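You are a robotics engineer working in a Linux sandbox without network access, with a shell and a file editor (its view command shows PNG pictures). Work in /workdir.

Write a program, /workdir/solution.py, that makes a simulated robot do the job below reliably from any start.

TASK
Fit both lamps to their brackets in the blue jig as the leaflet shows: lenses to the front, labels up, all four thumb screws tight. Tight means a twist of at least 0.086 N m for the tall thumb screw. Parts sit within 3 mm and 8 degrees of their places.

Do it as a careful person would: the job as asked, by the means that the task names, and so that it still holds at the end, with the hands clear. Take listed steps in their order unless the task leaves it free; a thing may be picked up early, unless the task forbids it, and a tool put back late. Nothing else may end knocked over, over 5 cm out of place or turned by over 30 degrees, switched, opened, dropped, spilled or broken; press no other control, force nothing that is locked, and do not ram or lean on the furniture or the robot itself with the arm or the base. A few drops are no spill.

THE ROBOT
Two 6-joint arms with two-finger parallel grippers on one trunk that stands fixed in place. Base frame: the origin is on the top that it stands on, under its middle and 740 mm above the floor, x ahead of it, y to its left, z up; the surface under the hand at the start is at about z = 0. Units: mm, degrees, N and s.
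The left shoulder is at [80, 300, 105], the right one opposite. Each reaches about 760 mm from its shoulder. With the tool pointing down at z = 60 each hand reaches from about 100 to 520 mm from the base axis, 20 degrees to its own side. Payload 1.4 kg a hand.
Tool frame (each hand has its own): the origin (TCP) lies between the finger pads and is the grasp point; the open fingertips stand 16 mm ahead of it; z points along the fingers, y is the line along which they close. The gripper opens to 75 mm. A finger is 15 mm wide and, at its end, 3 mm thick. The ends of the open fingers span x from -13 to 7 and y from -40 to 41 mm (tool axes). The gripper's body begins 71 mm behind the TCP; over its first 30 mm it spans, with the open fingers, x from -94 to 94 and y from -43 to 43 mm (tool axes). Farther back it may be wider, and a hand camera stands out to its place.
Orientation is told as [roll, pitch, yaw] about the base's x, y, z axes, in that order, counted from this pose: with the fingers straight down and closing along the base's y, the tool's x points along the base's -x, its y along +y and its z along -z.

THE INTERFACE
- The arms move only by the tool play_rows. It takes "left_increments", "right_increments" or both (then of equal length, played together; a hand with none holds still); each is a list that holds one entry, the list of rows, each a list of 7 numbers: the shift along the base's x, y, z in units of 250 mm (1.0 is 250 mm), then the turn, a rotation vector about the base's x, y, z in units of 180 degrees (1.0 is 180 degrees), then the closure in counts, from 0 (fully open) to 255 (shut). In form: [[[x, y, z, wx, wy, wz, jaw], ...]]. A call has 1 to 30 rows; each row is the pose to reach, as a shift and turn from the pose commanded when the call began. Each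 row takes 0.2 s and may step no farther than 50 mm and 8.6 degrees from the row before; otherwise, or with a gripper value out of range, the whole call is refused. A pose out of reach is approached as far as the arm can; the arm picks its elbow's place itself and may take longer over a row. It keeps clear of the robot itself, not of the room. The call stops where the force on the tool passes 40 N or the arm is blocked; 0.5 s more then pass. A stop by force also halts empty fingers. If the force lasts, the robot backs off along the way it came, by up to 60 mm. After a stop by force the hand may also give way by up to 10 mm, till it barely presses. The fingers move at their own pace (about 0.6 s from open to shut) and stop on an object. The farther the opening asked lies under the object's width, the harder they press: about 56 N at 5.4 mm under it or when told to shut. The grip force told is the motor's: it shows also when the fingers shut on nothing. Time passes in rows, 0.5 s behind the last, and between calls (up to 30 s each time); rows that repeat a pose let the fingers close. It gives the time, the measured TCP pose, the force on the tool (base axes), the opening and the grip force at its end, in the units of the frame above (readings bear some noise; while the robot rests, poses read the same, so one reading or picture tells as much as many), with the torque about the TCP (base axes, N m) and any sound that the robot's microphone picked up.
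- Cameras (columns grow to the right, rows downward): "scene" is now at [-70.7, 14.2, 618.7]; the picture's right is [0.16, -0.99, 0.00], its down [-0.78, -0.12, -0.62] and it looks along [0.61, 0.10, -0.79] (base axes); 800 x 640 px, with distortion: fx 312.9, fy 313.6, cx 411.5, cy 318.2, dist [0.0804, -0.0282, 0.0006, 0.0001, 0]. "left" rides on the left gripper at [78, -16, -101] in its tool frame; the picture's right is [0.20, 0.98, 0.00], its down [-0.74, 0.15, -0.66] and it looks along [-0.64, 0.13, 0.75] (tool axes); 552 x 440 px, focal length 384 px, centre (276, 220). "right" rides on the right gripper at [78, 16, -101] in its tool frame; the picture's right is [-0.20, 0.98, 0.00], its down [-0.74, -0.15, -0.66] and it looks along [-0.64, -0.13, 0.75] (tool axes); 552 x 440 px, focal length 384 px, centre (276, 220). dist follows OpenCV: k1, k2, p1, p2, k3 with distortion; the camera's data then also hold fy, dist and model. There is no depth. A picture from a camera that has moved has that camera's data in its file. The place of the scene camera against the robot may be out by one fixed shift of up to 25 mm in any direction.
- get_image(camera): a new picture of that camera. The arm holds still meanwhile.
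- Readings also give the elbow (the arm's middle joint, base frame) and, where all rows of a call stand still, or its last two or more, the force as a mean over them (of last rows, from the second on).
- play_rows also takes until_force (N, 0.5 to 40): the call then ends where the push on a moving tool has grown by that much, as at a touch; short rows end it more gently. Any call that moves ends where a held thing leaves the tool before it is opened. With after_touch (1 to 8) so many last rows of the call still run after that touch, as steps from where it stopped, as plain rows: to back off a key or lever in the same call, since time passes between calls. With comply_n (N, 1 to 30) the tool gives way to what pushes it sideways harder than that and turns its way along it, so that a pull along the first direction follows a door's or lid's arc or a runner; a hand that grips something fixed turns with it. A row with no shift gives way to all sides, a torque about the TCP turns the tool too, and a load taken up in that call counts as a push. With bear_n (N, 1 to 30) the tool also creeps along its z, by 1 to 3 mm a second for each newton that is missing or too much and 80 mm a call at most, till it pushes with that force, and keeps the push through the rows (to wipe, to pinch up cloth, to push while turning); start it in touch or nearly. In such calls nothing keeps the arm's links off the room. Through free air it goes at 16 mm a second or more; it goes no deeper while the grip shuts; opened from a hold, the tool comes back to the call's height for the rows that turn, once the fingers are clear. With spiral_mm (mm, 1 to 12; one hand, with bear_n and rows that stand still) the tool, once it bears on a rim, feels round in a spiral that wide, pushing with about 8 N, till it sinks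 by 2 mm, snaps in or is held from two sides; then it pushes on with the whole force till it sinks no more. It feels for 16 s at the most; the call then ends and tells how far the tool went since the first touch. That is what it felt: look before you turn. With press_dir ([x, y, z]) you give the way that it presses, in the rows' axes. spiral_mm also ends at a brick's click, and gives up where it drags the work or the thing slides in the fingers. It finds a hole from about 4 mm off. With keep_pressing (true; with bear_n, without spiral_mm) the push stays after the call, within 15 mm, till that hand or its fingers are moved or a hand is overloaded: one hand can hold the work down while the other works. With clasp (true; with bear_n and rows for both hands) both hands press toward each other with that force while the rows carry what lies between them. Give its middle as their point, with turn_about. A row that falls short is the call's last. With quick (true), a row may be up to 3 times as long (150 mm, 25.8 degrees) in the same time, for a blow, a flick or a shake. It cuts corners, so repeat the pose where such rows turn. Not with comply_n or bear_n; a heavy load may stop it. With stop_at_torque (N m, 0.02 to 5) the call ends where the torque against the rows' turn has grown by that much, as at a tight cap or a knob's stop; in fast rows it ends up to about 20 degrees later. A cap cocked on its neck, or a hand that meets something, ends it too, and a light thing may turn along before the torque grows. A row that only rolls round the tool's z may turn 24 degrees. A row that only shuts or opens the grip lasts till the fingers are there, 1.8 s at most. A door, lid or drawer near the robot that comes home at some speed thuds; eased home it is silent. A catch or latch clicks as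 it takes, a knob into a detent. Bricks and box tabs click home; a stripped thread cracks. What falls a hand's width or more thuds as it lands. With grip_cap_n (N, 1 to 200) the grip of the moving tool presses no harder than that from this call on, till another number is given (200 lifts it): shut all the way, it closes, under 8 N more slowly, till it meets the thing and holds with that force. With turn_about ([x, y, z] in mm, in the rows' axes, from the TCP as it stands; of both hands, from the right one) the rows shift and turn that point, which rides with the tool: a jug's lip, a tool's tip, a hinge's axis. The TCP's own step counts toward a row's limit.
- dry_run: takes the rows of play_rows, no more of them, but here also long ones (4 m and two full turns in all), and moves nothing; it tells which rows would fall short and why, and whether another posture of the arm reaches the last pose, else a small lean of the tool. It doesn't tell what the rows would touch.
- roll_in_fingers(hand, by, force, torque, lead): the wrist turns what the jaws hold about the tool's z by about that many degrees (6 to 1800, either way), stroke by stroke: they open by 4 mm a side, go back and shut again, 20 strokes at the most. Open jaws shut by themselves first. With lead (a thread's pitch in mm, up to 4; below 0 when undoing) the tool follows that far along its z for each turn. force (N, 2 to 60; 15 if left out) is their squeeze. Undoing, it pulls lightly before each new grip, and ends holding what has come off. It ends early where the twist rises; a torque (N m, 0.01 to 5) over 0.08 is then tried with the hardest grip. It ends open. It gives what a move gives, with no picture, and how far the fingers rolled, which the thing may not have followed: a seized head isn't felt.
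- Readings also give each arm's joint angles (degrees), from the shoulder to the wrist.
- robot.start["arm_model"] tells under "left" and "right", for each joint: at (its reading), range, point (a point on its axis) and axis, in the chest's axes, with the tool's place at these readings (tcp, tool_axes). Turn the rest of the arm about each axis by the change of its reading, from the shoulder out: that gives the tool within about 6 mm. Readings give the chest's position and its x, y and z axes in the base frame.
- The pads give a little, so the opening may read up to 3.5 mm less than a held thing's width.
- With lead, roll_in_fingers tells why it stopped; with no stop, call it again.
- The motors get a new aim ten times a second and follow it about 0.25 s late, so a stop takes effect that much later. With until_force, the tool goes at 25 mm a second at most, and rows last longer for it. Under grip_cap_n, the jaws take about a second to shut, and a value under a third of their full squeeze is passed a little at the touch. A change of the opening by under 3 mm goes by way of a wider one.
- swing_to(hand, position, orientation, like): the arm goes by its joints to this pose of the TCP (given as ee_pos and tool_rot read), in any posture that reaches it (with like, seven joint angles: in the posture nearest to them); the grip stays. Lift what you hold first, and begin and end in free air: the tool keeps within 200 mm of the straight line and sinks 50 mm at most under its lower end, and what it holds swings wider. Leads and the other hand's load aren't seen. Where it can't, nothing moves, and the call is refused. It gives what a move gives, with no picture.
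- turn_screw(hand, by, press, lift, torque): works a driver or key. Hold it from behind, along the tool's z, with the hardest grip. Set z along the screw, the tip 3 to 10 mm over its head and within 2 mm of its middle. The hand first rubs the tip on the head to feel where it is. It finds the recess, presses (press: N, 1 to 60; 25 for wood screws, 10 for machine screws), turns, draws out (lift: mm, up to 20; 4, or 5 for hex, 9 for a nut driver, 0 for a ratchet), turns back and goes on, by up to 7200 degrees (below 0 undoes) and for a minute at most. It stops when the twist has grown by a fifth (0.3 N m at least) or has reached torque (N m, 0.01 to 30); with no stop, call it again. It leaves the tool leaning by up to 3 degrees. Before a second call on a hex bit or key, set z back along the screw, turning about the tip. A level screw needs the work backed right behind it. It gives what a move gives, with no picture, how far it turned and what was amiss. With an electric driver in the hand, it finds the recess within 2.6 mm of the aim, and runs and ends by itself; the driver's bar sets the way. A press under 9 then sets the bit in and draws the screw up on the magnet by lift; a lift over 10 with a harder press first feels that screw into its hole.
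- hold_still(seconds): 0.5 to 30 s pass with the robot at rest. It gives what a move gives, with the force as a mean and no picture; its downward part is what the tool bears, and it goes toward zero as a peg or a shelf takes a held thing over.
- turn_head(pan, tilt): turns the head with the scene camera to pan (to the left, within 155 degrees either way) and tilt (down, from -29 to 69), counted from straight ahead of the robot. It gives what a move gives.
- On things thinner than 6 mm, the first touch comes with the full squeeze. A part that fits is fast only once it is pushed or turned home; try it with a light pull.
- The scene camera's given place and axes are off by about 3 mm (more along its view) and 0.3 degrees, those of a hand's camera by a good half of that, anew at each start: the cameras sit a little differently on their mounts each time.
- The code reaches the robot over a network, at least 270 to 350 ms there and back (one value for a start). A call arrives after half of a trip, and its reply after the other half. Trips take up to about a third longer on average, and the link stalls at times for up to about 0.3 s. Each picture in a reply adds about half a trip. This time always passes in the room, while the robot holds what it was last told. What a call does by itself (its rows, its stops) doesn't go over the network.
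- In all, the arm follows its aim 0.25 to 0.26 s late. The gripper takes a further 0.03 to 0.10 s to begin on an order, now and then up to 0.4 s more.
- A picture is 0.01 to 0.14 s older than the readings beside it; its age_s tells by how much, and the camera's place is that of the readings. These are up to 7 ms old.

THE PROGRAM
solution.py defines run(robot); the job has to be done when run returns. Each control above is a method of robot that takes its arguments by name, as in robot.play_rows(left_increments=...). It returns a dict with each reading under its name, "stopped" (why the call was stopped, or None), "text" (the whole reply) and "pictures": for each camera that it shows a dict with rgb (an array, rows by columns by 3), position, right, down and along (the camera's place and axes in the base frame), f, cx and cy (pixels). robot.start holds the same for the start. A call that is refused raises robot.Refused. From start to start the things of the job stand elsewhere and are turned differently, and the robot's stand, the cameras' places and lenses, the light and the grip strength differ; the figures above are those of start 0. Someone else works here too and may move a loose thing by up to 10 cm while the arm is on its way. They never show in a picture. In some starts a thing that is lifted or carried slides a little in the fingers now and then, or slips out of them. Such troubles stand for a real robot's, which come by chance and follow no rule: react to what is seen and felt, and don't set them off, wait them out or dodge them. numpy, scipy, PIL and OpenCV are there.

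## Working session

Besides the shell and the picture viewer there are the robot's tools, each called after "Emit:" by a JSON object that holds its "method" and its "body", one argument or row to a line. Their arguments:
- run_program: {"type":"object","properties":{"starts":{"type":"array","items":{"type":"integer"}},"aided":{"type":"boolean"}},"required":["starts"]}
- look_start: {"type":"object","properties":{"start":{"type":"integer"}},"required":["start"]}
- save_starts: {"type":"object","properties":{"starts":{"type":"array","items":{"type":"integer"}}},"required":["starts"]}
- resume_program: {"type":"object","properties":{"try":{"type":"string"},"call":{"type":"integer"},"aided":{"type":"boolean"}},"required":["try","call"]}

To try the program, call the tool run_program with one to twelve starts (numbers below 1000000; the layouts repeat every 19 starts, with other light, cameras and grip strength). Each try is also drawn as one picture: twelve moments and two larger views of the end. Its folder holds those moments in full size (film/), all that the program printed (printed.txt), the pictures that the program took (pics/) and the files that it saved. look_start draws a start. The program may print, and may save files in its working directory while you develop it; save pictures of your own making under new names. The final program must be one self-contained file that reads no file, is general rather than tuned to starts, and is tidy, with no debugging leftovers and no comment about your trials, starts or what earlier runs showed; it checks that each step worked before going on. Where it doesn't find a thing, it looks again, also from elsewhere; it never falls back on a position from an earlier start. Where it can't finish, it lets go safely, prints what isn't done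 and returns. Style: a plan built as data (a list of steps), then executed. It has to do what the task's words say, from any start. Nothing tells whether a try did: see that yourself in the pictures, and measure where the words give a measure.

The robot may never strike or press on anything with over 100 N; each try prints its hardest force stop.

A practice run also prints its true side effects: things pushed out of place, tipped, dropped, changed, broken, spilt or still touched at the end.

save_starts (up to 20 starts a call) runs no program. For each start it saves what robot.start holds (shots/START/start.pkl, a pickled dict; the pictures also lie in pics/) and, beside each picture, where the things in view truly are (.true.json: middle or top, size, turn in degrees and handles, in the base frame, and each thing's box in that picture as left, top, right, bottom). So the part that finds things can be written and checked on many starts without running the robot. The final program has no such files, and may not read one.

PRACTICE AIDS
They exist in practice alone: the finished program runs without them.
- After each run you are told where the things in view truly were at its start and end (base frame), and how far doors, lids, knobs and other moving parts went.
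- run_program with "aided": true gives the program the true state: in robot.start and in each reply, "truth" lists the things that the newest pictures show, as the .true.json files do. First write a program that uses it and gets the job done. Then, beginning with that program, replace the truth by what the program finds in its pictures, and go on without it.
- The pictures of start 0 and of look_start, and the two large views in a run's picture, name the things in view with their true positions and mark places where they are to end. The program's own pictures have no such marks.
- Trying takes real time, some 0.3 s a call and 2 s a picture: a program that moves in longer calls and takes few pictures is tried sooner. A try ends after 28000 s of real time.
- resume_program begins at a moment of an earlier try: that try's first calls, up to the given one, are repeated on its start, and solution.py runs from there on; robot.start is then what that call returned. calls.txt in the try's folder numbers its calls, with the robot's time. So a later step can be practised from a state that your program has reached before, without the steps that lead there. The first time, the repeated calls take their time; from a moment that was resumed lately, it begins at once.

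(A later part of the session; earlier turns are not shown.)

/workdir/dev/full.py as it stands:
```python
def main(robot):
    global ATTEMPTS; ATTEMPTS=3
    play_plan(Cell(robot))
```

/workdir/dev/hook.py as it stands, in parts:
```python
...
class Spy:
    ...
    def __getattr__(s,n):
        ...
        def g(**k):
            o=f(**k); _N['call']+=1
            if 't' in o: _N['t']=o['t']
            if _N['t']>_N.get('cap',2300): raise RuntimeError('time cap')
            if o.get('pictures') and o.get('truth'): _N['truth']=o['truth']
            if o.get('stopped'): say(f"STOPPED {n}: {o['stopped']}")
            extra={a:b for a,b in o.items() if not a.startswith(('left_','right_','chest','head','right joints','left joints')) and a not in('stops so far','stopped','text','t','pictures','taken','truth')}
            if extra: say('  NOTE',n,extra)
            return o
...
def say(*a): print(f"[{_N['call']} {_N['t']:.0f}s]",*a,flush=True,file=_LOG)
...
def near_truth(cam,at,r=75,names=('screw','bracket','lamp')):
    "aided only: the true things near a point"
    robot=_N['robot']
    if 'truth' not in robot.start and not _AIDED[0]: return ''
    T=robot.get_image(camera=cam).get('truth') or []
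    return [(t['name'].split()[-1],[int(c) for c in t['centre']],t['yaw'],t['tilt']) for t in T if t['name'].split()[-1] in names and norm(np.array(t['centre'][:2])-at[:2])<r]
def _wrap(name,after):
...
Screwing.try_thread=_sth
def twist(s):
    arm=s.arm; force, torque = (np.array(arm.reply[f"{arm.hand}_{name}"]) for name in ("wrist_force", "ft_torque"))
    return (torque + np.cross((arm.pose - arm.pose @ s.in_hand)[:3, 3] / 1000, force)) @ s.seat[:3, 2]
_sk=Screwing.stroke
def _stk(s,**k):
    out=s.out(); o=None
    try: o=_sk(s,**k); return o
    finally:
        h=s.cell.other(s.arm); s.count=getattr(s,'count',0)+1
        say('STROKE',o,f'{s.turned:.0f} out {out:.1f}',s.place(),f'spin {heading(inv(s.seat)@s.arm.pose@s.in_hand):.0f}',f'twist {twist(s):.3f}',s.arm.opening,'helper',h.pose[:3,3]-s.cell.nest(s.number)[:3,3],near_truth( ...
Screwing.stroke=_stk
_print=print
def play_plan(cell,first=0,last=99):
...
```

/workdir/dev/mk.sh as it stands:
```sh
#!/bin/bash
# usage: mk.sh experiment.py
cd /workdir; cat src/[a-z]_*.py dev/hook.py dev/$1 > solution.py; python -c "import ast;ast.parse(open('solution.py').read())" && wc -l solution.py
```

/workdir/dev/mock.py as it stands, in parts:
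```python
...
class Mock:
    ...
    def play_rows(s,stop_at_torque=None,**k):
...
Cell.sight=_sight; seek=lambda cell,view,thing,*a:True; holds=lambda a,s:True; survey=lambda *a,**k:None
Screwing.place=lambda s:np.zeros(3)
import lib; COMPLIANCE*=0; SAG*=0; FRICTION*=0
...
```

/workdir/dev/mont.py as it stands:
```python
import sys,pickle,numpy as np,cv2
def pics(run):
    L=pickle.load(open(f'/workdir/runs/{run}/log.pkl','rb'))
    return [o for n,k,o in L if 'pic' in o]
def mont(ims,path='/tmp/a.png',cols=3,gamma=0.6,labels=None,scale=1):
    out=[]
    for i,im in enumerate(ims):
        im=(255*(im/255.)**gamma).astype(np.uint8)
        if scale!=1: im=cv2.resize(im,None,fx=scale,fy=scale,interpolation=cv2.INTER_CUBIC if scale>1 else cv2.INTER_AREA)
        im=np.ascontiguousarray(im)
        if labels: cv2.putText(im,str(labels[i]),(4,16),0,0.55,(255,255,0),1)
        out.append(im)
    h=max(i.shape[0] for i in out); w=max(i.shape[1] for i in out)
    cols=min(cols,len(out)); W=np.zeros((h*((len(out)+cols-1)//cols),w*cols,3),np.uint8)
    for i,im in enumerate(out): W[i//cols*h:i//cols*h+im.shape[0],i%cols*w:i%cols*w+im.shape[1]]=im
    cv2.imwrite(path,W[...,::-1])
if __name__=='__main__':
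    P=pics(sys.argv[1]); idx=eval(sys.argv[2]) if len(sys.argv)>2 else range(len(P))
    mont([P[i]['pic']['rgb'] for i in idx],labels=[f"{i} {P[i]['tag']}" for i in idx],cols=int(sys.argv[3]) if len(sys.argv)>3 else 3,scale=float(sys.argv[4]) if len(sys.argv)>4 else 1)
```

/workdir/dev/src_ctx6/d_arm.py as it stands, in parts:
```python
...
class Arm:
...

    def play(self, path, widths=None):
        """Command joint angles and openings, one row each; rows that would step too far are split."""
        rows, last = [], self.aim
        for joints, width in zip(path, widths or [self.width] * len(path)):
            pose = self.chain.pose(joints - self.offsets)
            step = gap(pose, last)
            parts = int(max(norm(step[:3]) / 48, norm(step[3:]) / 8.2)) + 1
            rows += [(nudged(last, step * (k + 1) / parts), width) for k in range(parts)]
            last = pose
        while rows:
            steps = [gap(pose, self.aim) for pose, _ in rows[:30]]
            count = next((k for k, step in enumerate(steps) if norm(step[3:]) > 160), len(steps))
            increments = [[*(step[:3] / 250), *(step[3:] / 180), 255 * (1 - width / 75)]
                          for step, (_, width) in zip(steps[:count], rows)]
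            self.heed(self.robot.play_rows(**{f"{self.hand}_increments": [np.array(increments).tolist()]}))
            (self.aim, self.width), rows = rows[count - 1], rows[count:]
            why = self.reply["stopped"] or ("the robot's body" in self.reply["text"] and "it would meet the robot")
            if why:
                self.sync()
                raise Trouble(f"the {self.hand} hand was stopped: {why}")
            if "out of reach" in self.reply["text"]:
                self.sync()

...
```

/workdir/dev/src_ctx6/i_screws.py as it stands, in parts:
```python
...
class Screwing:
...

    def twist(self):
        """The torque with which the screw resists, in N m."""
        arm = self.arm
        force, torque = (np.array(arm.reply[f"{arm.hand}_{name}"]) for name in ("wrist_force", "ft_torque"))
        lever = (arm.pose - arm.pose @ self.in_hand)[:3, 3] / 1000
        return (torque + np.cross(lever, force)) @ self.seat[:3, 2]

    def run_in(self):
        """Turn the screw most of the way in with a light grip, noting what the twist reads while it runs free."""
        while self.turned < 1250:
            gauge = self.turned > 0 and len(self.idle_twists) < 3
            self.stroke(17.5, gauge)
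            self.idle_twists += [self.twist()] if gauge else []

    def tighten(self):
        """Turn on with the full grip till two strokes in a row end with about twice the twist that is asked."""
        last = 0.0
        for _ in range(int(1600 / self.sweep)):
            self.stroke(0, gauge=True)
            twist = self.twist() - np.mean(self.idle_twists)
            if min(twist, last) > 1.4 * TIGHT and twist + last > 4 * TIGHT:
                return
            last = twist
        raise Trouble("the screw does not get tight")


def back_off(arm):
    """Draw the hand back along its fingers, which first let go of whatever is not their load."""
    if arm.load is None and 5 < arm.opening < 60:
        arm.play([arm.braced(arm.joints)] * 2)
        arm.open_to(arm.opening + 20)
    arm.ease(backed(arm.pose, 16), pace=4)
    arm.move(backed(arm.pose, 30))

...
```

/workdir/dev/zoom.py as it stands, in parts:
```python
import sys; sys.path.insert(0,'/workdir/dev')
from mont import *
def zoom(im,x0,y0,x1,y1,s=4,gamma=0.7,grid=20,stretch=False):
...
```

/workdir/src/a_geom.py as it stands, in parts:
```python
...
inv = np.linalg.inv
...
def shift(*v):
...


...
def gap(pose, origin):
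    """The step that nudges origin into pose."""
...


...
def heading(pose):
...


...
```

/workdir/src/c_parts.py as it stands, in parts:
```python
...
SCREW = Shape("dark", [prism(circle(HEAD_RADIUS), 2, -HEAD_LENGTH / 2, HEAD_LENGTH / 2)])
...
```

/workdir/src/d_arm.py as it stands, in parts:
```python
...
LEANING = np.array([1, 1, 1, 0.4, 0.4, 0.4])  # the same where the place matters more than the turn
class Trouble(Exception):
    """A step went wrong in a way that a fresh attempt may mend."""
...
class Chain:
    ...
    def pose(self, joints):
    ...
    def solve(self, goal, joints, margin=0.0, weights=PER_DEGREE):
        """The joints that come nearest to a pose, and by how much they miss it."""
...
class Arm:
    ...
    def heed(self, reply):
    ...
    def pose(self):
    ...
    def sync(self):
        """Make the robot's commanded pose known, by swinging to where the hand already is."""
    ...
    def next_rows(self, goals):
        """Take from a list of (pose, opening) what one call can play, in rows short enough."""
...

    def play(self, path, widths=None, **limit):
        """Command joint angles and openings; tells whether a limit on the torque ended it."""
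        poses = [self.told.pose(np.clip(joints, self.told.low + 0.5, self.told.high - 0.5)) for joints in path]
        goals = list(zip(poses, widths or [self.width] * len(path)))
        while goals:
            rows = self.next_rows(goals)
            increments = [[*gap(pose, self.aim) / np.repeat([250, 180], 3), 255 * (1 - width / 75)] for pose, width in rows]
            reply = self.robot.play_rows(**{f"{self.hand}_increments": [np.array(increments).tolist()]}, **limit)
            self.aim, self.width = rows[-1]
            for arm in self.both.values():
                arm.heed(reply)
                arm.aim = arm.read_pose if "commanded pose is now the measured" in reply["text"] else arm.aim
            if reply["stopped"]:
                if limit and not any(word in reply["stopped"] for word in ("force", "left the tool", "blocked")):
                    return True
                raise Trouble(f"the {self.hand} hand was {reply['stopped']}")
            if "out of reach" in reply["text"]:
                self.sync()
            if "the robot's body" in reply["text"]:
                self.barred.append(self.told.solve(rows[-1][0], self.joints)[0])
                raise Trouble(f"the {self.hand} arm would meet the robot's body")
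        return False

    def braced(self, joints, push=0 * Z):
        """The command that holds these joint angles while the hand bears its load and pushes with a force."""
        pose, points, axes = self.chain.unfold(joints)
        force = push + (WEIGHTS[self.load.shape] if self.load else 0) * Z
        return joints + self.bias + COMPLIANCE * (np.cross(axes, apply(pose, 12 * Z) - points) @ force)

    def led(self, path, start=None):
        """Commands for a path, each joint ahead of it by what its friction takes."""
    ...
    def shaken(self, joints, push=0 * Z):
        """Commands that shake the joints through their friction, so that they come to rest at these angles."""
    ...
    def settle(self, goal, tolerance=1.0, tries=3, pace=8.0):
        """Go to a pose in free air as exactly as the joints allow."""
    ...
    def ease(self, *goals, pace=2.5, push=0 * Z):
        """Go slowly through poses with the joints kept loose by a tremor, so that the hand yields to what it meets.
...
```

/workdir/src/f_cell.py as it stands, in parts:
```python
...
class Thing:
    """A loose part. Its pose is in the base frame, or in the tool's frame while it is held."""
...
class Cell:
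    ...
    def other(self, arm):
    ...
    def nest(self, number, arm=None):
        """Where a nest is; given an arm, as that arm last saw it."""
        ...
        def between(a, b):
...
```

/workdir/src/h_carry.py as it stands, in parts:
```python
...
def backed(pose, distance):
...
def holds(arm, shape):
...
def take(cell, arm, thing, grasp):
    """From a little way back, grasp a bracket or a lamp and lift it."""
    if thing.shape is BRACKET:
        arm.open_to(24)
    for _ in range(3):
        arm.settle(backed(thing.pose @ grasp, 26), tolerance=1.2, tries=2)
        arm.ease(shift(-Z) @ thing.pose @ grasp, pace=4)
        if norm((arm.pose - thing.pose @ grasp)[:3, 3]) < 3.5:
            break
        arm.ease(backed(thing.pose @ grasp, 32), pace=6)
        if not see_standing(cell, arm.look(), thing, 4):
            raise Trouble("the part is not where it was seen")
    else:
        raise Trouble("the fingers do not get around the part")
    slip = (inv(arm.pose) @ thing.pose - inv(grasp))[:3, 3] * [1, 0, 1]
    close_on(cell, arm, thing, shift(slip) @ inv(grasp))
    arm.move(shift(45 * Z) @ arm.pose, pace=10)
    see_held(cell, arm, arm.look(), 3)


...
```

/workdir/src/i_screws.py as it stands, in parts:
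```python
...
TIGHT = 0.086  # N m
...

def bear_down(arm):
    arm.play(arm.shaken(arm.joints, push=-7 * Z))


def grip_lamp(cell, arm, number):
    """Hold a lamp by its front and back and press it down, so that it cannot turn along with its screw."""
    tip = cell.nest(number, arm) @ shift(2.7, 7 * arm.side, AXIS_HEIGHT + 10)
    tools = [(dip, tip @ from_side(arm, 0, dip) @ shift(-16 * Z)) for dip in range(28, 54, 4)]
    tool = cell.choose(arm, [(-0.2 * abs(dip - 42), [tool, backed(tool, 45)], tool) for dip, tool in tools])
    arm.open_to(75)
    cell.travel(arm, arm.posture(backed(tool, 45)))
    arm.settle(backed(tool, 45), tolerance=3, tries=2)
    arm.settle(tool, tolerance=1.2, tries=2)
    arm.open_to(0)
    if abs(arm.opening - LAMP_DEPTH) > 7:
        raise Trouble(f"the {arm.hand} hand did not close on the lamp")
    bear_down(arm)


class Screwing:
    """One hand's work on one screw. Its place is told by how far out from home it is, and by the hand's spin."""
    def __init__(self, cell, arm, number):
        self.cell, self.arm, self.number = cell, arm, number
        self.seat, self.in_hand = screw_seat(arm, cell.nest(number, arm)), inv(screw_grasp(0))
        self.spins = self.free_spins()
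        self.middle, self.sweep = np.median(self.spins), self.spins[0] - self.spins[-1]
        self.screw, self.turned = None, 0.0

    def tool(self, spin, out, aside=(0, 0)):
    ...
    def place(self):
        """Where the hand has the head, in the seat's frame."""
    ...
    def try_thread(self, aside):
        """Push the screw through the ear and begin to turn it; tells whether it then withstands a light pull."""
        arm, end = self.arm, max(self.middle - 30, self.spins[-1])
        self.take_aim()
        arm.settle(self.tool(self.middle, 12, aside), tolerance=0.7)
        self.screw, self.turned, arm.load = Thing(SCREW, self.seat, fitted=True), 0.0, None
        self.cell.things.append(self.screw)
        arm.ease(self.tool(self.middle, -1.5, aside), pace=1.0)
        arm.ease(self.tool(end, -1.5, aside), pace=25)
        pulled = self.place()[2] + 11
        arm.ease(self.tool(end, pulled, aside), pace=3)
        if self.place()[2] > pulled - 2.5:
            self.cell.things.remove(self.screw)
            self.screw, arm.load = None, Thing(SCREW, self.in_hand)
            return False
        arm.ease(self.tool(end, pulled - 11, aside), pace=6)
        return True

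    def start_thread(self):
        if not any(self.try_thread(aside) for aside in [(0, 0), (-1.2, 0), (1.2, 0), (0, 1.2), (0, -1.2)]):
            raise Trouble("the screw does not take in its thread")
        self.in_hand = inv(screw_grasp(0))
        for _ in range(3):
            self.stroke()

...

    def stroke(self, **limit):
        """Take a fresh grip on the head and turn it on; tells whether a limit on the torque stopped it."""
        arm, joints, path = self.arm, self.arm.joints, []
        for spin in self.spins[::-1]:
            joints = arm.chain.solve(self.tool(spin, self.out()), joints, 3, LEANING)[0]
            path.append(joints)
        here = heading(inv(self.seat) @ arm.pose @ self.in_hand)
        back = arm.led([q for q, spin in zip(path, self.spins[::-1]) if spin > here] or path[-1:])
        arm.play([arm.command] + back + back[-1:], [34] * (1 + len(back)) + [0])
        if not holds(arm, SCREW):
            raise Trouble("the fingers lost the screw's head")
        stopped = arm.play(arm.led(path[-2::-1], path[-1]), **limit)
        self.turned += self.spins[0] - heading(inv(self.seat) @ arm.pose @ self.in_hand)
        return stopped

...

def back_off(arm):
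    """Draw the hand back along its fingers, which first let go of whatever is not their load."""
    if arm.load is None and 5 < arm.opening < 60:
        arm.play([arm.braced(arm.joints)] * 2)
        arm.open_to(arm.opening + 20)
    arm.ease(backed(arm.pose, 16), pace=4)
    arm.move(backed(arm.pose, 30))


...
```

```bash
cd /workdir; cat dev/dv.py; ls runs/031_start44; grep -n -E "TAKEN|> take|ease|PRINT|sight LAMP|settle" runs/031_start44/log.txt | sed -n 55,130p | cut -c1-200
```

```text
# dv.py RUN [numbers] [cols] [scale]: draw the debug views
from lib import *
import os
SH=dict(JIG=JIG,NEST=NEST,BRACKET=BRACKET,LAMP=LAMP,SCREW=SCREW)
def load(run,no):
    d=pickle.load(open(f'/workdir/runs/{run}/dbg/{no:04d}.pkl','rb')); v=object.__new__(View)
    rgb=cv2.imdecode(d.pop('png'),1)[...,::-1].copy()
    View.__init__(v,dict(rgb=rgb,position=d['pose'][:3,3],right=d['pose'][:3,0],down=d['pose'][:3,1],along=d['pose'][:3,2],f=d['focal'][0],fy=d['focal'][1],cx=d['centre'][0],cy=d['centre'][1]))
    b=np.unpackbits(d.pop('blocked'))[:rgb.shape[0]*rgb.shape[1]].reshape(rgb.shape[:2])>0
    v.__dict__.update(d); v.blocked=b; return v
def nums(run): return sorted(int(f[:4]) for f in os.listdir(f'/workdir/runs/{run}/dbg'))
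def show(v,s=1,crop=None):
    last={}
    for it in v.items:
        if it['name'] in SH: last[(it['name'],tuple((it['pose'][:3,3]/25).round()))]=it
    x0,y0,x1,y1=crop or (0,0,*v.rgb.shape[1::-1])
    im=cv2.resize((255*(v.rgb[y0:y1,x0:x1]/255.)**.6).astype(np.uint8),None,fx=s,fy=s,interpolation=cv2.INTER_CUBIC if s>=1 else cv2.INTER_AREA)
    for j,it in enumerate(last.values()):
        E=Edges(v,SH[it['name']],it['pose'],2,[(SH[a],b) for a,b in it['others'] if a in SH]); col=[(255,0,0),(255,255,0),(255,0,255),(0,255,255)][j%4]
        for u in (E.pixels-[x0,y0]+.5)*s-.5: cv2.circle(im,(int(round(u[0])),int(round(u[1]))),1 if s>1.5 else 0,col,-1)
        cv2.putText(im,f"{it['name']} {it['share']:.2f}",(4,32+14*j),0,.4,col,1)
    return im
if __name__=='__main__':
    run=sys.argv[1]; N=nums(run); print(N)
    if len(sys.argv)>2: N=eval(sys.argv[2])
    crop=eval(sys.argv[5]) if len(sys.argv)>5 else None
    mont([show(load(run,n),float(sys.argv[4]) if len(sys.argv)>4 else 1,crop) for n in N],cols=int(sys.argv[3]) if len(sys.argv)>3 else 3,gamma=1,labels=N)
calls.txt
ck
dbg
film
film.png
log.txt
pics
printed.txt
solution.py
201:[145 380s]   ease left [ 3.91  2.22  5.46  0.62 -1.11  0.09] 
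203:[146 384s]   ease left [ 1.12 -0.18  1.31 -0.1  -0.35 -0.07] 
204:[147 384s]   sight LAMP share 0.86 n 298 at [430.36 302.36  33.86] moved [-1.16  0.65 -0.34 -0.01  0.07 -1.76]
205:[147 384s] PRINT Could not put a lamp into the front bracket: the fingers do not get around the part.
207:[148 388s]   ease left [ 0.79  0.24  1.17  0.12 -0.27 -0.1 ] 
223:[156 403s]   sight LAMP share 0.94 n 273 at [430.22 302.65  34.11] moved [ -0.67   1.02   0.81   0.22  -0.89 -12.27]
226:[158 409s]   settle left 1 calls [-0.13 -0.19 -1.24  0.04  0.01 -0.01] bias [-0.09 -0.18 -0.34 -0.04 -0.07 -0.12]
227:[159 409s]   sight LAMP share 0.88 n 316 at [430.55 302.38  34.16] moved [ 0.33 -0.27  0.04 -0.05 -0.04 -0.02]
228:[159 409s] > take
230:[160 413s]   settle left 1 calls [ 0.47 -0.4  -0.21 -0.05 -0.12 -0.11] bias [-0.11 -0.18 -0.36  0.03 -0.04 -0.1 ]
232:[161 418s]   ease left [ 1.41  0.41  1.46  0.04 -0.15 -0.08] 
235:[164 423s]   sight LAMP share 0.87 n 329 at [429.55 303.19  76.39] moved [ 0.11 -0.43 -0.43 -0.38  0.01  0.44]
236:[164 423s] TAKEN [ 1.36 -0.4   0.54  0.24 -0.06 -0.53] 71.2
239:[166 428s]   sight LAMP share 0.77 n 260 at [301.39  13.71 163.14] moved [ 0.59 -0.13 -0.12 -0.1  -0.63 -0.19]
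240:[166 428s]   sight LAMP share 0.77 n 259 at [301.42  13.72 163.1 ] moved [-0.53  0.09  3.66 -0.07 -0.62 -0.12]
241:[166 428s]   sight LAMP share 0.77 n 259 at [301.44  13.71 163.08] moved [-1.94  0.33  8.43 -0.08 -0.61 -0.14]
242:[166 428s]   sight LAMP share 0.77 n 260 at [301.4   13.73 163.1 ] moved [ 3.34 -0.17  1.66 -0.5  -9.58  0.25]
243:[166 428s]   sight LAMP share 0.77 n 260 at [301.4   13.72 163.12] moved [-3.25  0.11  1.35  0.34  8.36 -0.52]
245:[167 434s]   settle left 1 calls [ 0.07  0.29  0.76 -0.19  0.07  0.02] bias [-0.06 -0.13 -0.35  0.02  0.03 -0.07]
246:[168 434s]   sight LAMP share 0.81 n 234 at [299.62  17.4  149.15] moved [-1.    0.05  0.25  0.14  1.04 -0.18]
251:[171 445s]   settle left 3 calls [0.16 0.63 0.59 0.   0.1  0.08] bias [-0.03 -0.14 -0.06 -0.15  0.02 -0.08]
253:[173 456s]   ease left [-0.59  0.32  3.16 -0.38 -0.09 -0.21] [-0. -0. -4.]
258:[177 465s]   ease left [-0.95 -0.3  -3.11  0.28  0.28 -0.23] 
263:[181 469s]   sight LAMP share 0.80 n 147 at [303.2   16.78 109.87] moved [ 0.94 -0.68  2.08  0.34 -5.14  0.75]
272:[186 483s]   settle left 2 calls [ 1.16 -0.42  2.4  -0.24 -0.24  0.22] bias [-0.02  0.27 -0.14 -0.02 -0.18 -0.12]
277:[190 492s]   settle left 3 calls [-0.3   0.56 -0.06  0.01  0.02  0.01] bias [ 0.01  0.55 -0.44  0.11 -0.17 -0.2 ]
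280:[192 497s]   ease left [ 0.66 -0.58 -2.42  0.1   0.17 -0.01] 
290:[201 524s]   settle right 2 calls [ 0.38  0.56  3.04  0.2  -0.24 -0.1 ] bias [ 0.06 -0.25 -0.1  -0.03 -0.04 -0.05]
292:[202 532s]   ease right [ 0.89  0.45 -1.54 -0.2   0.26  0.03] [ -0.  -0. -12.]
296:[204 539s]   settle left 2 calls [ 0.12 -0.32 -2.32  0.1   0.43 -0.09] bias [-0.01  0.07 -0.3   0.07 -0.17 -0.22]
300:[207 547s]   settle left 2 calls [-0.25 -0.35 -0.51  0.15 -0.03 -0.13] bias [-0.05 -0.   -0.27 -0.05 -0.19 -0.04]
302:[209 556s]   ease left [ 1.73  7.98 -3.59  1.32  0.55  1.39] 
304:[210 559s]   ease left [ -2.55   7.54 -11.8    1.04   2.58   1.71] 
306:[211 562s]   ease left [ 0.61 -0.54 -1.22 -0.07  0.21  0.35] 
310:[215 575s]   settle left 3 calls [-0.44  0.62 -1.8  -0.03  0.8   0.13] bias [-0.03  0.01 -0.26 -0.06 -0.29  0.02]
314:[218 583s]   settle left 2 calls [-0.19 -0.07 -0.11  0.03 -0.08  0.11] bias [ 0.02 -0.04 -0.34  0.01 -0.23  0.  ]
316:[220 591s]   ease left [ 3.5   6.91 -3.66  1.1   0.5   1.42] 
318:[221 595s]   ease left [ -2.19   7.35 -10.97   0.99   2.77   1.17] 
320:[222 598s]   ease left [-0.64 -0.32 -1.75  0.03  0.41  0.29] 
324:[226 610s]   settle left 3 calls [ 0.84 -1.46 -1.95 -0.17  0.52  0.  ] bias [-0.03 -0.05 -0.34  0.06 -0.22  0.18]
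327:[228 615s]   settle left 1 calls [ 0.04 -0.22 -0.23 -0.03  0.51  0.16] bias [-0.03 -0.13 -0.24 -0.04 -0.21  0.03]
329:[230 623s]   ease left [ 0.19  2.73 -0.42  0.23  0.27  0.42] 
331:[231 627s]   ease left [ 0.49  2.17 -0.29 -0.    0.77  0.63] 
333:[232 630s]   ease left [ 1.58 -4.77 -0.33  0.11 -0.16  0.27] 
335:[233 632s]   ease left [ 0.48  3.73 -0.21  0.16  0.01  0.66] 
347:[241 660s]   ease right [ 1.47  0.49  2.36  0.21 -0.52 -0.08] 
353:[245 669s]   settle right 1 calls [ 0.23  0.56 -1.34 -0.04  0.18  0.04] bias [ 0.04 -0.35 -0.07 -0.03 -0.03 -0.06]
355:[246 674s]   settle right 1 calls [ 0.68 -0.28  0.64  0.01 -0.11  0.04] bias [ 0.07 -0.38  0.03 -0.1  -0.02  0.  ]
433:[303 866s]   ease left [-2.27 -0.83 -1.51 -0.55  2.33 -0.3 ] 
439:[308 876s]   ease right [-1.19 -0.73  0.24 -0.38 -0.16  0.1 ] 
451:[317 904s]   settle left 2 calls [-0.98 -1.    5.65 -0.43 -0.49  1.94] bias [-0.43  0.55 -0.95  0.77 -0.82 -0.8 ]
456:[321 914s]   settle left 3 calls [ 0.84  0.49  2.93 -0.27 -0.05  2.18] bias [-0.55  0.55 -0.95  0.77 -0.87 -0.8 ]
459:[323 918s]   ease left [ 0.06  1.   -6.82  0.47  0.44  1.61] 
469:[332 946s]   settle right 2 calls [-0.9  -0.18  0.3  -0.1  -0.25  0.06] bias [-0.04 -0.13 -0.23 -0.2  -0.16  0.16]
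471:[333 952s]   ease right [ 2.76  2.46  1.02  0.4  -0.32 -0.14] [ -0.  -0. -12.]
475:[335 960s]   settle left 2 calls [ 0.14  0.42  2.41 -0.59  1.23 -0.31] bias [-0.04 -0.4   0.14 -0.83  0.42 -0.11]
480:[339 971s]   settle left 3 calls [-1.51  0.59 -1.11  0.02  1.06 -0.07] bias [ 0.15 -0.85  0.51 -0.83  0.73 -0.05]
482:[341 980s]   ease left [-1.33 10.18 -7.72  2.39  2.31  1.82] 
484:[342 985s]   ease left [-0.37  9.71 -8.38  1.74  2.48  2.05] 
486:[343 990s]   ease left [-1.37  1.3  -0.61 -0.02  1.35  0.23] 
490:[347 1002s]   settle left 3 calls [-4.28  1.04 -0.86 -0.11  0.86 -0.27] bias [ 0.25 -0.98  0.52 -0.83  0.73  0.05]
495:[351 1014s]   settle left 3 calls [-3.51 -0.75 -0.13 -0.09  0.78 -0.2 ] bias [ 0.15 -0.86  0.44 -0.83  0.73 -0.19]
497:[353 1023s]   ease left [-0.98  9.95 -7.04  2.38  2.17  1.71] 
499:[354 1027s]   ease left [ 2.12  9.64 -6.94  1.79  2.04  2.34] 
501:[355 1033s]   ease left [-1.29  1.05 -0.98  0.07  1.13 -0.03] 
505:[359 1045s]   settle left 3 calls [-2.33  0.57  0.99 -0.12  0.65 -0.19] bias [ 0.26 -1.03  0.59 -0.83  0.73  0.17]
510:[363 1056s]   settle left 3 calls [-4.15 -0.18 -0.47 -0.08  1.2  -0.13] bias [ 0.3  -1.    0.53 -0.83  0.73  0.1 ]
512:[365 1065s]   ease left [-2.09  9.29 -6.78  2.31  2.28  1.7 ] 
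514:[366 1070s]   ease left [-0.16  8.94 -7.47  1.67  2.3   2.29] 
516:[367 1075s]   ease left [-2.59  0.44  0.19 -0.15  1.24 -0.01] 
520:[371 1088s]   settle left 3 calls [-4.4   0.16 -0.12 -0.09  0.97 -0.33] bias [ 0.35 -1.    0.62 -0.83  0.73  0.17]
525:[375 1099s]   settle left 3 calls [-4.34 -0.07  0.86 -0.14  0.93 -0.31] bias [ 0.28 -0.96  0.61 -0.83  0.73  0.07]
527:[377 1109s]   ease left [-1.68  9.08 -6.14  2.    2.27  1.71] 
529:[378 1113s]   ease left [ 0.31  8.81 -7.86  1.64  2.25  2.08] 
531:[379 1118s]   ease left [-3.07  1.28 -1.58 -0.01  1.28  0.14] 
535:[383 1131s]   settle left 3 calls [-4.22  1.17 -0.51  0.13  1.36 -0.15] bias [ 0.42 -1.05  0.65 -0.83  0.73  0.31]
```

```bash
cd /workdir && cat dev/lib.py dev/t_reach.py; ls runs/031_start38; cat runs/031_start38/printed.txt | head -30
```

```text
import sys,glob,pickle,json
sys.path.insert(0,'/workdir/dev')
from mont import mont,pics
from zoom import zoom
import numpy as np
np.set_printoptions(precision=2,suppress=True,linewidth=170)
for f in sorted(glob.glob('/workdir/src/[a-z]_*.py')): exec(compile(open(f).read(),f,'exec'))
def draw(v,items,s=2,crop=None,gamma=.6):
    x0,y0,x1,y1=crop or (0,0,*v.rgb.shape[1::-1])
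    im=cv2.resize((255*(v.rgb[y0:y1,x0:x1]/255.)**gamma).astype(np.uint8),None,fx=s,fy=s,interpolation=cv2.INTER_CUBIC)
    for j,(sh,T) in enumerate(items):
        E=Edges(v,sh,T,2,[o for k,o in enumerate(items) if k!=j])
        for u in (E.pixels-[x0,y0]+.5)*s-.5: cv2.circle(im,(int(round(u[0])),int(round(u[1]))),1 if s>1 else 0,[(255,0,0),(255,255,0),(255,0,255),(0,255,255)][j%4],-1)
    return im
def around(v,sh,T,pad=12,size=None):
    u=v.pixels(apply(T,sh.corners)); c=(u.min(0)+u.max(0))/2; r=size/2 if size else (u.max(0)-u.min(0)).max()/2+pad
    H,W=v.rgb.shape[:2]
    return int(max(c[0]-r,0)),int(max(c[1]-r,0)),int(min(c[0]+r,W)),int(min(c[1]+r,H))
def pp(par): return {k:round(float(x),2) for k,x in par.items()}
def bundle(obs,fn,par,free,widths,psig={},tied=None):
    "obs: list of dict(view,pose,guess,doubt,others)"
    par=dict(par); p0=dict(par); n=len(free)
    for w in widths:
        sh=fn(par); dV=[]
        for a in free:
            q=dict(par); q[a]+=.01; dV.append((fn(q,True)-sh.corners)/.01)
        H=np.diag([1/psig.get(a,1.5)**2 for a in free]); b=H@np.array([par[a]-p0[a] for a in free]); keep=[]
        for o in obs:
            E=Edges(o['view'],sh,o['pose'],2.5*w+1,o.get('others',()))
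            if len(E.points)<10: o['share']=0; continue
            r,wt,J=E.match(o['pose'],w); o['share']=wt[E.signed].mean()/.87; o['n']=len(r); wt=wt/(w*w)*(o['share']>.35)
            G=J[:,:3]@o['pose'][:3,:3]; i,j=sh.ends[E.edge].T
            Jp=np.array([((d[i]*(1-E.along)+d[j]*E.along)*G).sum(1) for d in dV]).T
            P=inv(o['doubt']); A=inv(J.T@(J*wt[:,None])+P); B=Jp.T@(J*wt[:,None]); g=J.T@(wt*r)+P@gap(o['pose'],o['guess'])
            H=H+Jp.T@(Jp*wt[:,None])-B@A@B.T; b=b+Jp.T@(wt*r)-B@A@g; keep.append((o,A,B,g))
        x=-np.linalg.solve(H,b)
        for a,d in zip(free,x): par[a]+=d
        for o,A,B,g in keep: o['pose']=nudged(o['pose'],-A@(g+B.T@x))
    print('sd',dict(zip(free,np.sqrt(np.diag(inv(H))).round(2).tolist())))
    return par
def shp(tone,solids,marks,raw): return np.vstack(solids+[m for m,_ in marks]) if raw else Shape(tone,solids,marks)
def offline(path):
    G=globals(); src=open('/workdir/dev/hook.py').read()
    if 'restore' not in G:
        exec(src[src.index('NAME={'):src.index('class Spy')]+'import pickle as _pk, os as _os\n_N={}\n'+src[src.index('def restore'):src.index('def run(')],G)
    return G['restore']('/workdir/runs/'+path,None)
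def rawview(run,no,arm):
    from PIL import Image
    p=json.load(open(f'/workdir/runs/{run}/pics/{no:03d}_{arm.hand}.json')); p['rgb']=np.array(Image.open(f'/workdir/runs/{run}/pics/{no:03d}_{arm.hand}.png').convert('RGB'))
    class R:
        def get_image(s,camera): return {'pictures':{camera:p}}
    arm.robot=R(); return arm.look()
from lib import *
import time
class R: pass
def truecell(s,seated=True):
    r=R(); r.start=pickle.load(open(f'/workdir/shots/{s}/start.pkl','rb')); cell=Cell(r)
    T=json.load(open(f'/workdir/shots/{s}/pics/000_scene.true.json'))
    find_jig(cell,View(r.start['pictures']['scene'])); jy=cell.jig[1,3]
    T=T['things'] if isinstance(T,dict) else T
    cell.jig=shift(299,jy,62); cell.backdrop[:]=299+200
    for t in T:
        c=np.array(t['centre'])
        if 'thumb' in t['name']:
            cell.things.append(Thing(SCREW,shift(c[0],c[1],20.5 if c[2]>12 else 12.5)))
            if c[2]>12: cell.sockets.append(c[:2])
        if not seated and 'bracket' in t['name']: cell.things.append(Thing(BRACKET,shift(c[0],c[1],0)@turn(Z,t['yaw']+90)))
        if not seated and 'spot' in t['name']:
            P=shift(c[0],c[1],33.3)@turn(Z,t['yaw']+90)@shift(-6,0,0); cell.things.append(Thing(LAMP,P))
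    if seated:
        for n in (0,1):
            for sh in (BRACKET,LAMP): t=Thing(sh,seat_of(sh,cell.nest(n))); t.fitted=True; cell.things.append(t)
    return cell
if __name__=='__main__':
  for s in eval(sys.argv[1]):
    cell=truecell(s); t0=time.time()
    out=f'{s} jig {cell.jig[1,3]:.0f} '
    for th in cell.loose(SCREW): out+=f"({th.pose[0,3]:.0f},{th.pose[1,3]:.0f}){'L' if can_take(cell,cell.left,th) else ''}{'R' if can_take(cell,cell.right,th) else ''} "
    try: m=meeting_place(cell); out+=f'meet {m.pose[:2,3]}'
    except Trouble as e: out+='NO MEET'
    for a in cell.arms.values():
        for n in (0,1):
            try: w=Screwing(cell,a,n); out+=f' {a.hand[0]}{n} {w.spins[-1]}..{w.spins[0]}'
            except Trouble: out+=f' {a.hand[0]}{n} NONE'
    print(out,f'{time.time()-t0:.0f}s',flush=True)
calls.txt
ck
dbg
film
film.png
log.txt
pics
printed.txt
solution.py
Could not fit and tighten the rear lamp's right screw: the fingers lost the screw's head.
Could not fit and tighten the rear lamp's right screw: the fingers lost the screw's head.
Could not fit and tighten the rear lamp's right screw: the fingers lost the screw's head.
[522 1424s] GAVE UP 8
```

```bash
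cd /workdir/dev && sed -n 178,204p ../runs/031_start44/log.txt | cut -c1-200; python dv.py 031_start44 "[134,139,143,159]" 2 1.3 >/dev/null
```

```text
[132 334s]     play l 5 at [414.75 302.75  93.18] q-cmd [ 0.12 -0.36  0.71  0.23  0.53  0.89] open 75.0 0.1 F [-1.8, 0.3, -0.6]
[133 338s]     play l 10 at [418.63 302.58  93.77] q-cmd [-0.08  0.21 -0.06  0.15 -0.16  0.06] open 75.0 0.0 F [0.6, -0.1, -0.1]
[133 338s]   settle left 1 calls [-0.44 -0.07 -0.76 -0.07  0.18 -0.01] bias [-0.05 -0.24 -0.13 -0.1   0.09 -0.04]
[134 338s]   sight LAMP share 0.86 n 309 at [432.36 302.33  33.99] moved [-0.05  0.93  0.04 -0.09 -0.08 -0.63]
[134 338s] > take
[135 342s]     play l 10 at [419.74 304.48  88.47] q-cmd [-0.13  0.11 -0.04  0.22  0.02  0.01] open 75.0 0.0 F [0.7, 0.4, 0.5]
[136 346s]     play l 9 at [419.93 303.06  88.87] q-cmd [ 0.04  0.05 -0.04  0.18 -0.03  0.28] open 75.0 0.0 F [1.6, 0.5, -0.2]
[136 346s]   settle left 2 calls [-0.66 -0.57  0.09  0.    0.08  0.12] bias [-0.06 -0.2  -0.19 -0.19  0.02 -0.1 ]
[137 351s]     play l 13 at [431.77 304.81  68.25] q-cmd [-0.12 -0.32 -0.73 -0.02  0.32 -0.34] open 75.0 0.0 F [0.5, -0.3, 2.2]
[137 351s]   ease left [ 4.06  2.01  5.46  0.41 -1.08 -0.11] 
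[138 356s]     play l 11 at [420.12 303.97  96.72] q-cmd [-0.01 -0.17 -0.24 -0.    0.03  0.03] open 75.0 0.1 F [-0.6, 0.1, -0.5]
[138 356s]   ease left [ 1.17  0.14  2.17  0.03 -0.42  0.05] 
[139 356s]   sight LAMP share 0.86 n 295 at [431.85 301.86  33.86] moved [-0.51 -0.47 -0.12 -0.09  0.11 -1.25]
[140 360s]     play l 11 at [419.72 303.07  88.57] q-cmd [ 0.06 -0.05  0.15 -0.06  0.    0.03] open 75.0 0.1 F [-0.2, 0.8, 0.2]
[140 360s]   settle left 1 calls [-0.51 -0.43 -0.11  0.1  -0.07 -0.13] bias [-0.1  -0.13 -0.29 -0.12 -0.01 -0.08]
[141 365s]     play l 13 at [429.97 304.75  68.04] q-cmd [-0.12 -0.6  -0.35 -0.12  0.49 -0.12] open 75.0 0.1 F [0.7, -0.3, 1.9]
[141 365s]   ease left [ 2.69  2.28  5.37  0.51 -1.06  0.14] 
[142 370s]     play l 11 at [419.22 304.7   94.98] q-cmd [-0.11 -0.03 -0.07 -0.07  0.07 -0.07] open 75.0 0.0 F [1.2, 0.8, 0.4]
[142 370s]   ease left [ 0.62  0.97  0.53  0.08 -0.17  0.07] 
[143 370s]   sight LAMP share 0.87 n 311 at [431.52 301.71  34.2 ] moved [-0.33 -0.15  0.33  0.05 -0.05 -1.5 ]
[144 374s]     play l 11 at [420.31 304.28  89.06] q-cmd [-0.13  0.23 -0.26  0.16 -0.    0.14] open 75.0 0.2 F [0.3, 0.1, -1.0]
[144 374s]   settle left 1 calls [0.42 0.68 0.06 0.07 0.02 0.16] bias [-0.07 -0.17 -0.23 -0.15 -0.05 -0.11]
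[145 380s]     play l 13 at [430.85 304.63  68.46] q-cmd [-0.05 -0.38 -0.65 -0.08  0.6  -0.13] open 75.0 0.0 F [0.9, 0.6, 0.9]
[145 380s]   ease left [ 3.91  2.22  5.46  0.62 -1.11  0.09] 
[146 384s]     play l 11 at [419.39 303.7   96.08] q-cmd [-0.02 -0.09 -0.15 -0.1  -0.12 -0.05] open 75.0 0.0 F [-0.6, -0.8, -0.1]
[146 384s]   ease left [ 1.12 -0.18  1.31 -0.1  -0.35 -0.07] 
[147 384s]   sight LAMP share 0.86 n 298 at [430.36 302.36  33.86] moved [-1.16  0.65 -0.34 -0.01  0.07 -1.76]
```

View /tmp/a.png

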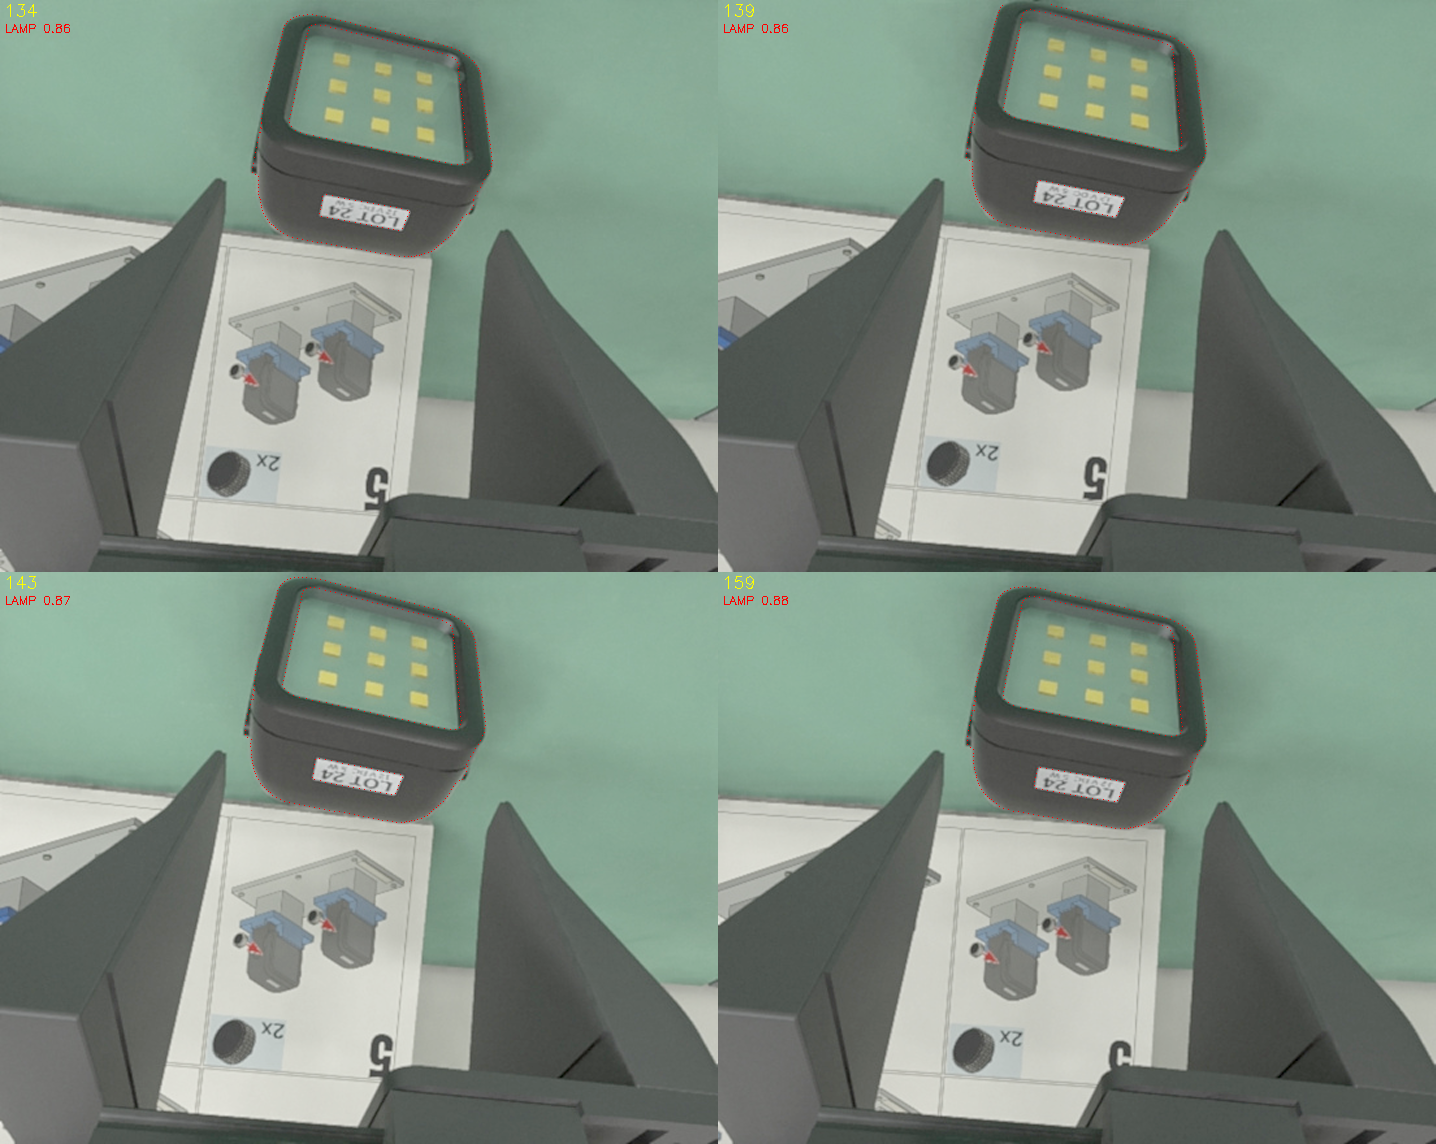

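```bash
cd /workdir && cp -r src dev/src_ctx7 && python - <<'E'
from dev.ed import *
f='src/d_arm.py'
between(f,'    def play(self','    def braced','''    def play(self, path, widths=None):
        """Command joint angles and openings."""
        poses = [self.told.pose(np.clip(joints, self.told.low + 0.5, self.told.high - 0.5)) for joints in path]
        goals = list(zip(poses, widths or [self.width] * len(path)))
        while goals:
            rows = self.next_rows(goals)
            increments = [[*gap(pose, self.aim) / np.repeat([250, 180], 3), 255 * (1 - width / 75)] for pose, width in rows]
            reply = self.robot.play_rows(**{f"{self.hand}_increments": [np.array(increments).tolist()]})
            self.aim, self.width = rows[-1]
            for arm in self.both.values():
                arm.heed(reply)
                if reply["stopped"] or "now the measured" in reply["text"] or (arm is self and "out of reach" in reply["text"]):
                    arm.sync()
            if reply["stopped"]:
                raise Trouble(f"the {self.hand} hand was {reply['stopped']}")
            if "the robot's body" in reply["text"]:
                self.barred.append(self.told.solve(rows[-1][0], self.joints)[0])
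                raise Trouble(f"the {self.hand} arm would meet the robot's body")

''')
f='src/h_carry.py'
between(f,'    for _ in range(3):\n        arm.settle(backed(thing.pose @ grasp, 26)','        arm.ease(backed(thing.pose @ grasp, 32), pace=6)','''    aside = 0.0
    for _ in range(3):
        goal = thing.pose @ grasp @ shift(aside * Y)
        arm.settle(backed(goal, 26), tolerance=1.2, tries=2)
        arm.ease(shift(-Z) @ goal, pace=4)
        miss = (inv(goal) @ arm.pose)[:3, 3]
        if miss[2] > -3.2 and abs(miss[0]) < 6:
            break
        aside = -1.8 * np.sign(aside or miss[1])
''')
f='src/i_screws.py'
between(f,'    def stroke(self','def back_off','''    def twist(self):
        """The twist that the hand puts on the screw, with the joints' friction in it."""
        arm = self.arm
        force, torque = (np.array(arm.reply[f"{arm.hand}_{name}"]) for name in ("wrist_force", "ft_torque"))
        return (torque + np.cross((arm.pose - arm.pose @ self.in_hand)[:3, 3] / 1000, force)) @ self.seat[:3, 2]

    def stroke(self):
        """Take a fresh grip on the head and turn it on."""
        arm, joints, path = self.arm, self.arm.joints, []
        for spin in self.spins[::-1]:
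            joints = arm.chain.solve(self.tool(spin, self.out()), joints, 3, LEANING)[0]
            path.append(joints)
        here = heading(inv(self.seat) @ arm.pose @ self.in_hand)
        back = arm.led([q for q, spin in zip(path, self.spins[::-1]) if spin > here] or path[-1:])
        arm.play([arm.command] + back + back[-1:], [34] * (1 + len(back)) + [0])
        if not holds(arm, SCREW):
            raise Trouble("the fingers lost the screw's head")
        arm.play(arm.led(path[-2::-1], path[-1]))
        self.turned += self.spins[0] - heading(inv(self.seat) @ arm.pose @ self.in_hand)
        self.twists.append(self.twist())

    def tighten(self):
        """Turn on till the whole thread is in and the twist stays well above that of the free-running screw."""
        while self.turned < 1200:
            self.stroke()
            self.free_twist = np.median(self.twists[3:] or self.twists)
        while self.turned < 2000 or np.median(self.twists[-5:]) < self.free_twist + 1.75 * TIGHT:
            if self.turned > 3400:
                raise Trouble("the screw does not get tight")
            self.stroke()


''')
sub(f,"        self.screw, self.turned = None, 0.0\n","        self.screw, self.turned, self.twists, self.free_twist = None, 0.0, [], 0.0\n")
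sub(f,"        self.screw, self.turned, arm.load = Thing(SCREW, self.seat, fitted=True), 0.0, None\n","        self.screw, self.turned, self.twists, arm.load = Thing(SCREW, self.seat, fitted=True), 0.0, [], None\n")
between(f,'def bear_down','def grip_lamp','')
sub(f,"    bear_down(arm)\n","    arm.play(arm.shaken(arm.joints, push=-7 * Z))\n")
f='dev/hook.py'
between(f,'def twist(s):','_print=print','''_sk=Screwing.stroke
def _stk(s):
    out=s.out()
    try: _sk(s)
    finally:
        a=s.arm; h=s.cell.other(a); s.count=getattr(s,'count',0)+1
        say('STROKE',a.hand[0],s.number,f'{s.turned:.0f} out {out:.1f}',s.place(),f'spin {heading(inv(s.seat)@a.pose@s.in_hand):.0f}',f'twist {s.twist():.3f}',a.opening,'lag',a.command-a.joints,'helper',h.pose[:3,3]-s.cell.nest(s.number)[:3,3],'hT',h.reply[h.hand+'_ft_torque'],near_truth(a.hand,s.cell.nest(s.number)[:3,3]) if s.count%5==0 else '')
Screwing.stroke=_stk
''')
sub(f,"[(t['name'].split()[-1],[int(c) for c in t['centre']],t['yaw'],t['tilt']) for t in T if t['name'].split()[-1] in names","[(t['name'].split()[-1],[float(c) for c in t['centre']],t['yaw'],t['tilt']) for t in T if t['name'].split()[-1] in names")
sub(f,"_N.get('cap',2300)","_N.get('cap',2600)")
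f='dev/mock.py'
sub(f,"Screwing.place=lambda s:np.zeros(3)","Screwing.place=lambda s:np.zeros(3); Screwing.twist=lambda s:0.3*(s.turned>1700)")
E
grep -h -E "STOPPED|NOTE" runs/031_*/log.txt | grep -v torque | cut -c1-230 | sed 's/^\[[0-9 s]*\] *//' | sort | uniq -c | sort -rn | head -30; cd dev && python mock.py "[0,2]"
```

```text
      1 STOPPED play_rows: stopped in row 6 (right hand): the held thing left the tool; the commanded pose is now the measured one
      1 STOPPED play_rows: stopped in row 11 (left hand): the held thing left the tool; the commanded pose is now the measured one
      1 NOTE play_rows {'the left forearm leant on something, up to 6 N': ''}
      1 NOTE play_rows {'stopped in row 6 (right hand)': 'the held thing left the tool; the commanded pose is now the measured one'}
      1 NOTE play_rows {'stopped in row 11 (left hand)': 'the held thing left the tool; the commanded pose is now the measured one'}
      1 NOTE play_rows {'left hand out of reach, approached as far as the arm can': "row 13 (row 13: the arm can't take that pose from this posture; short by 11.0 mm and 1.0 degrees)"}
      1 NOTE play_rows {'left hand out of reach, approached as far as the arm can': "row 1 (row 1: the arm can't take that pose from this posture; short by 0.0 mm and 3.0 degrees)"}
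      1 NOTE play_rows {'heard': 'thud'}
0 calls 442 rows 5031 15s
2 calls 477 rows 5514 22s
```

```bash
cd /workdir && dev/mk.sh full.py
```

```text
1711 solution.py
```

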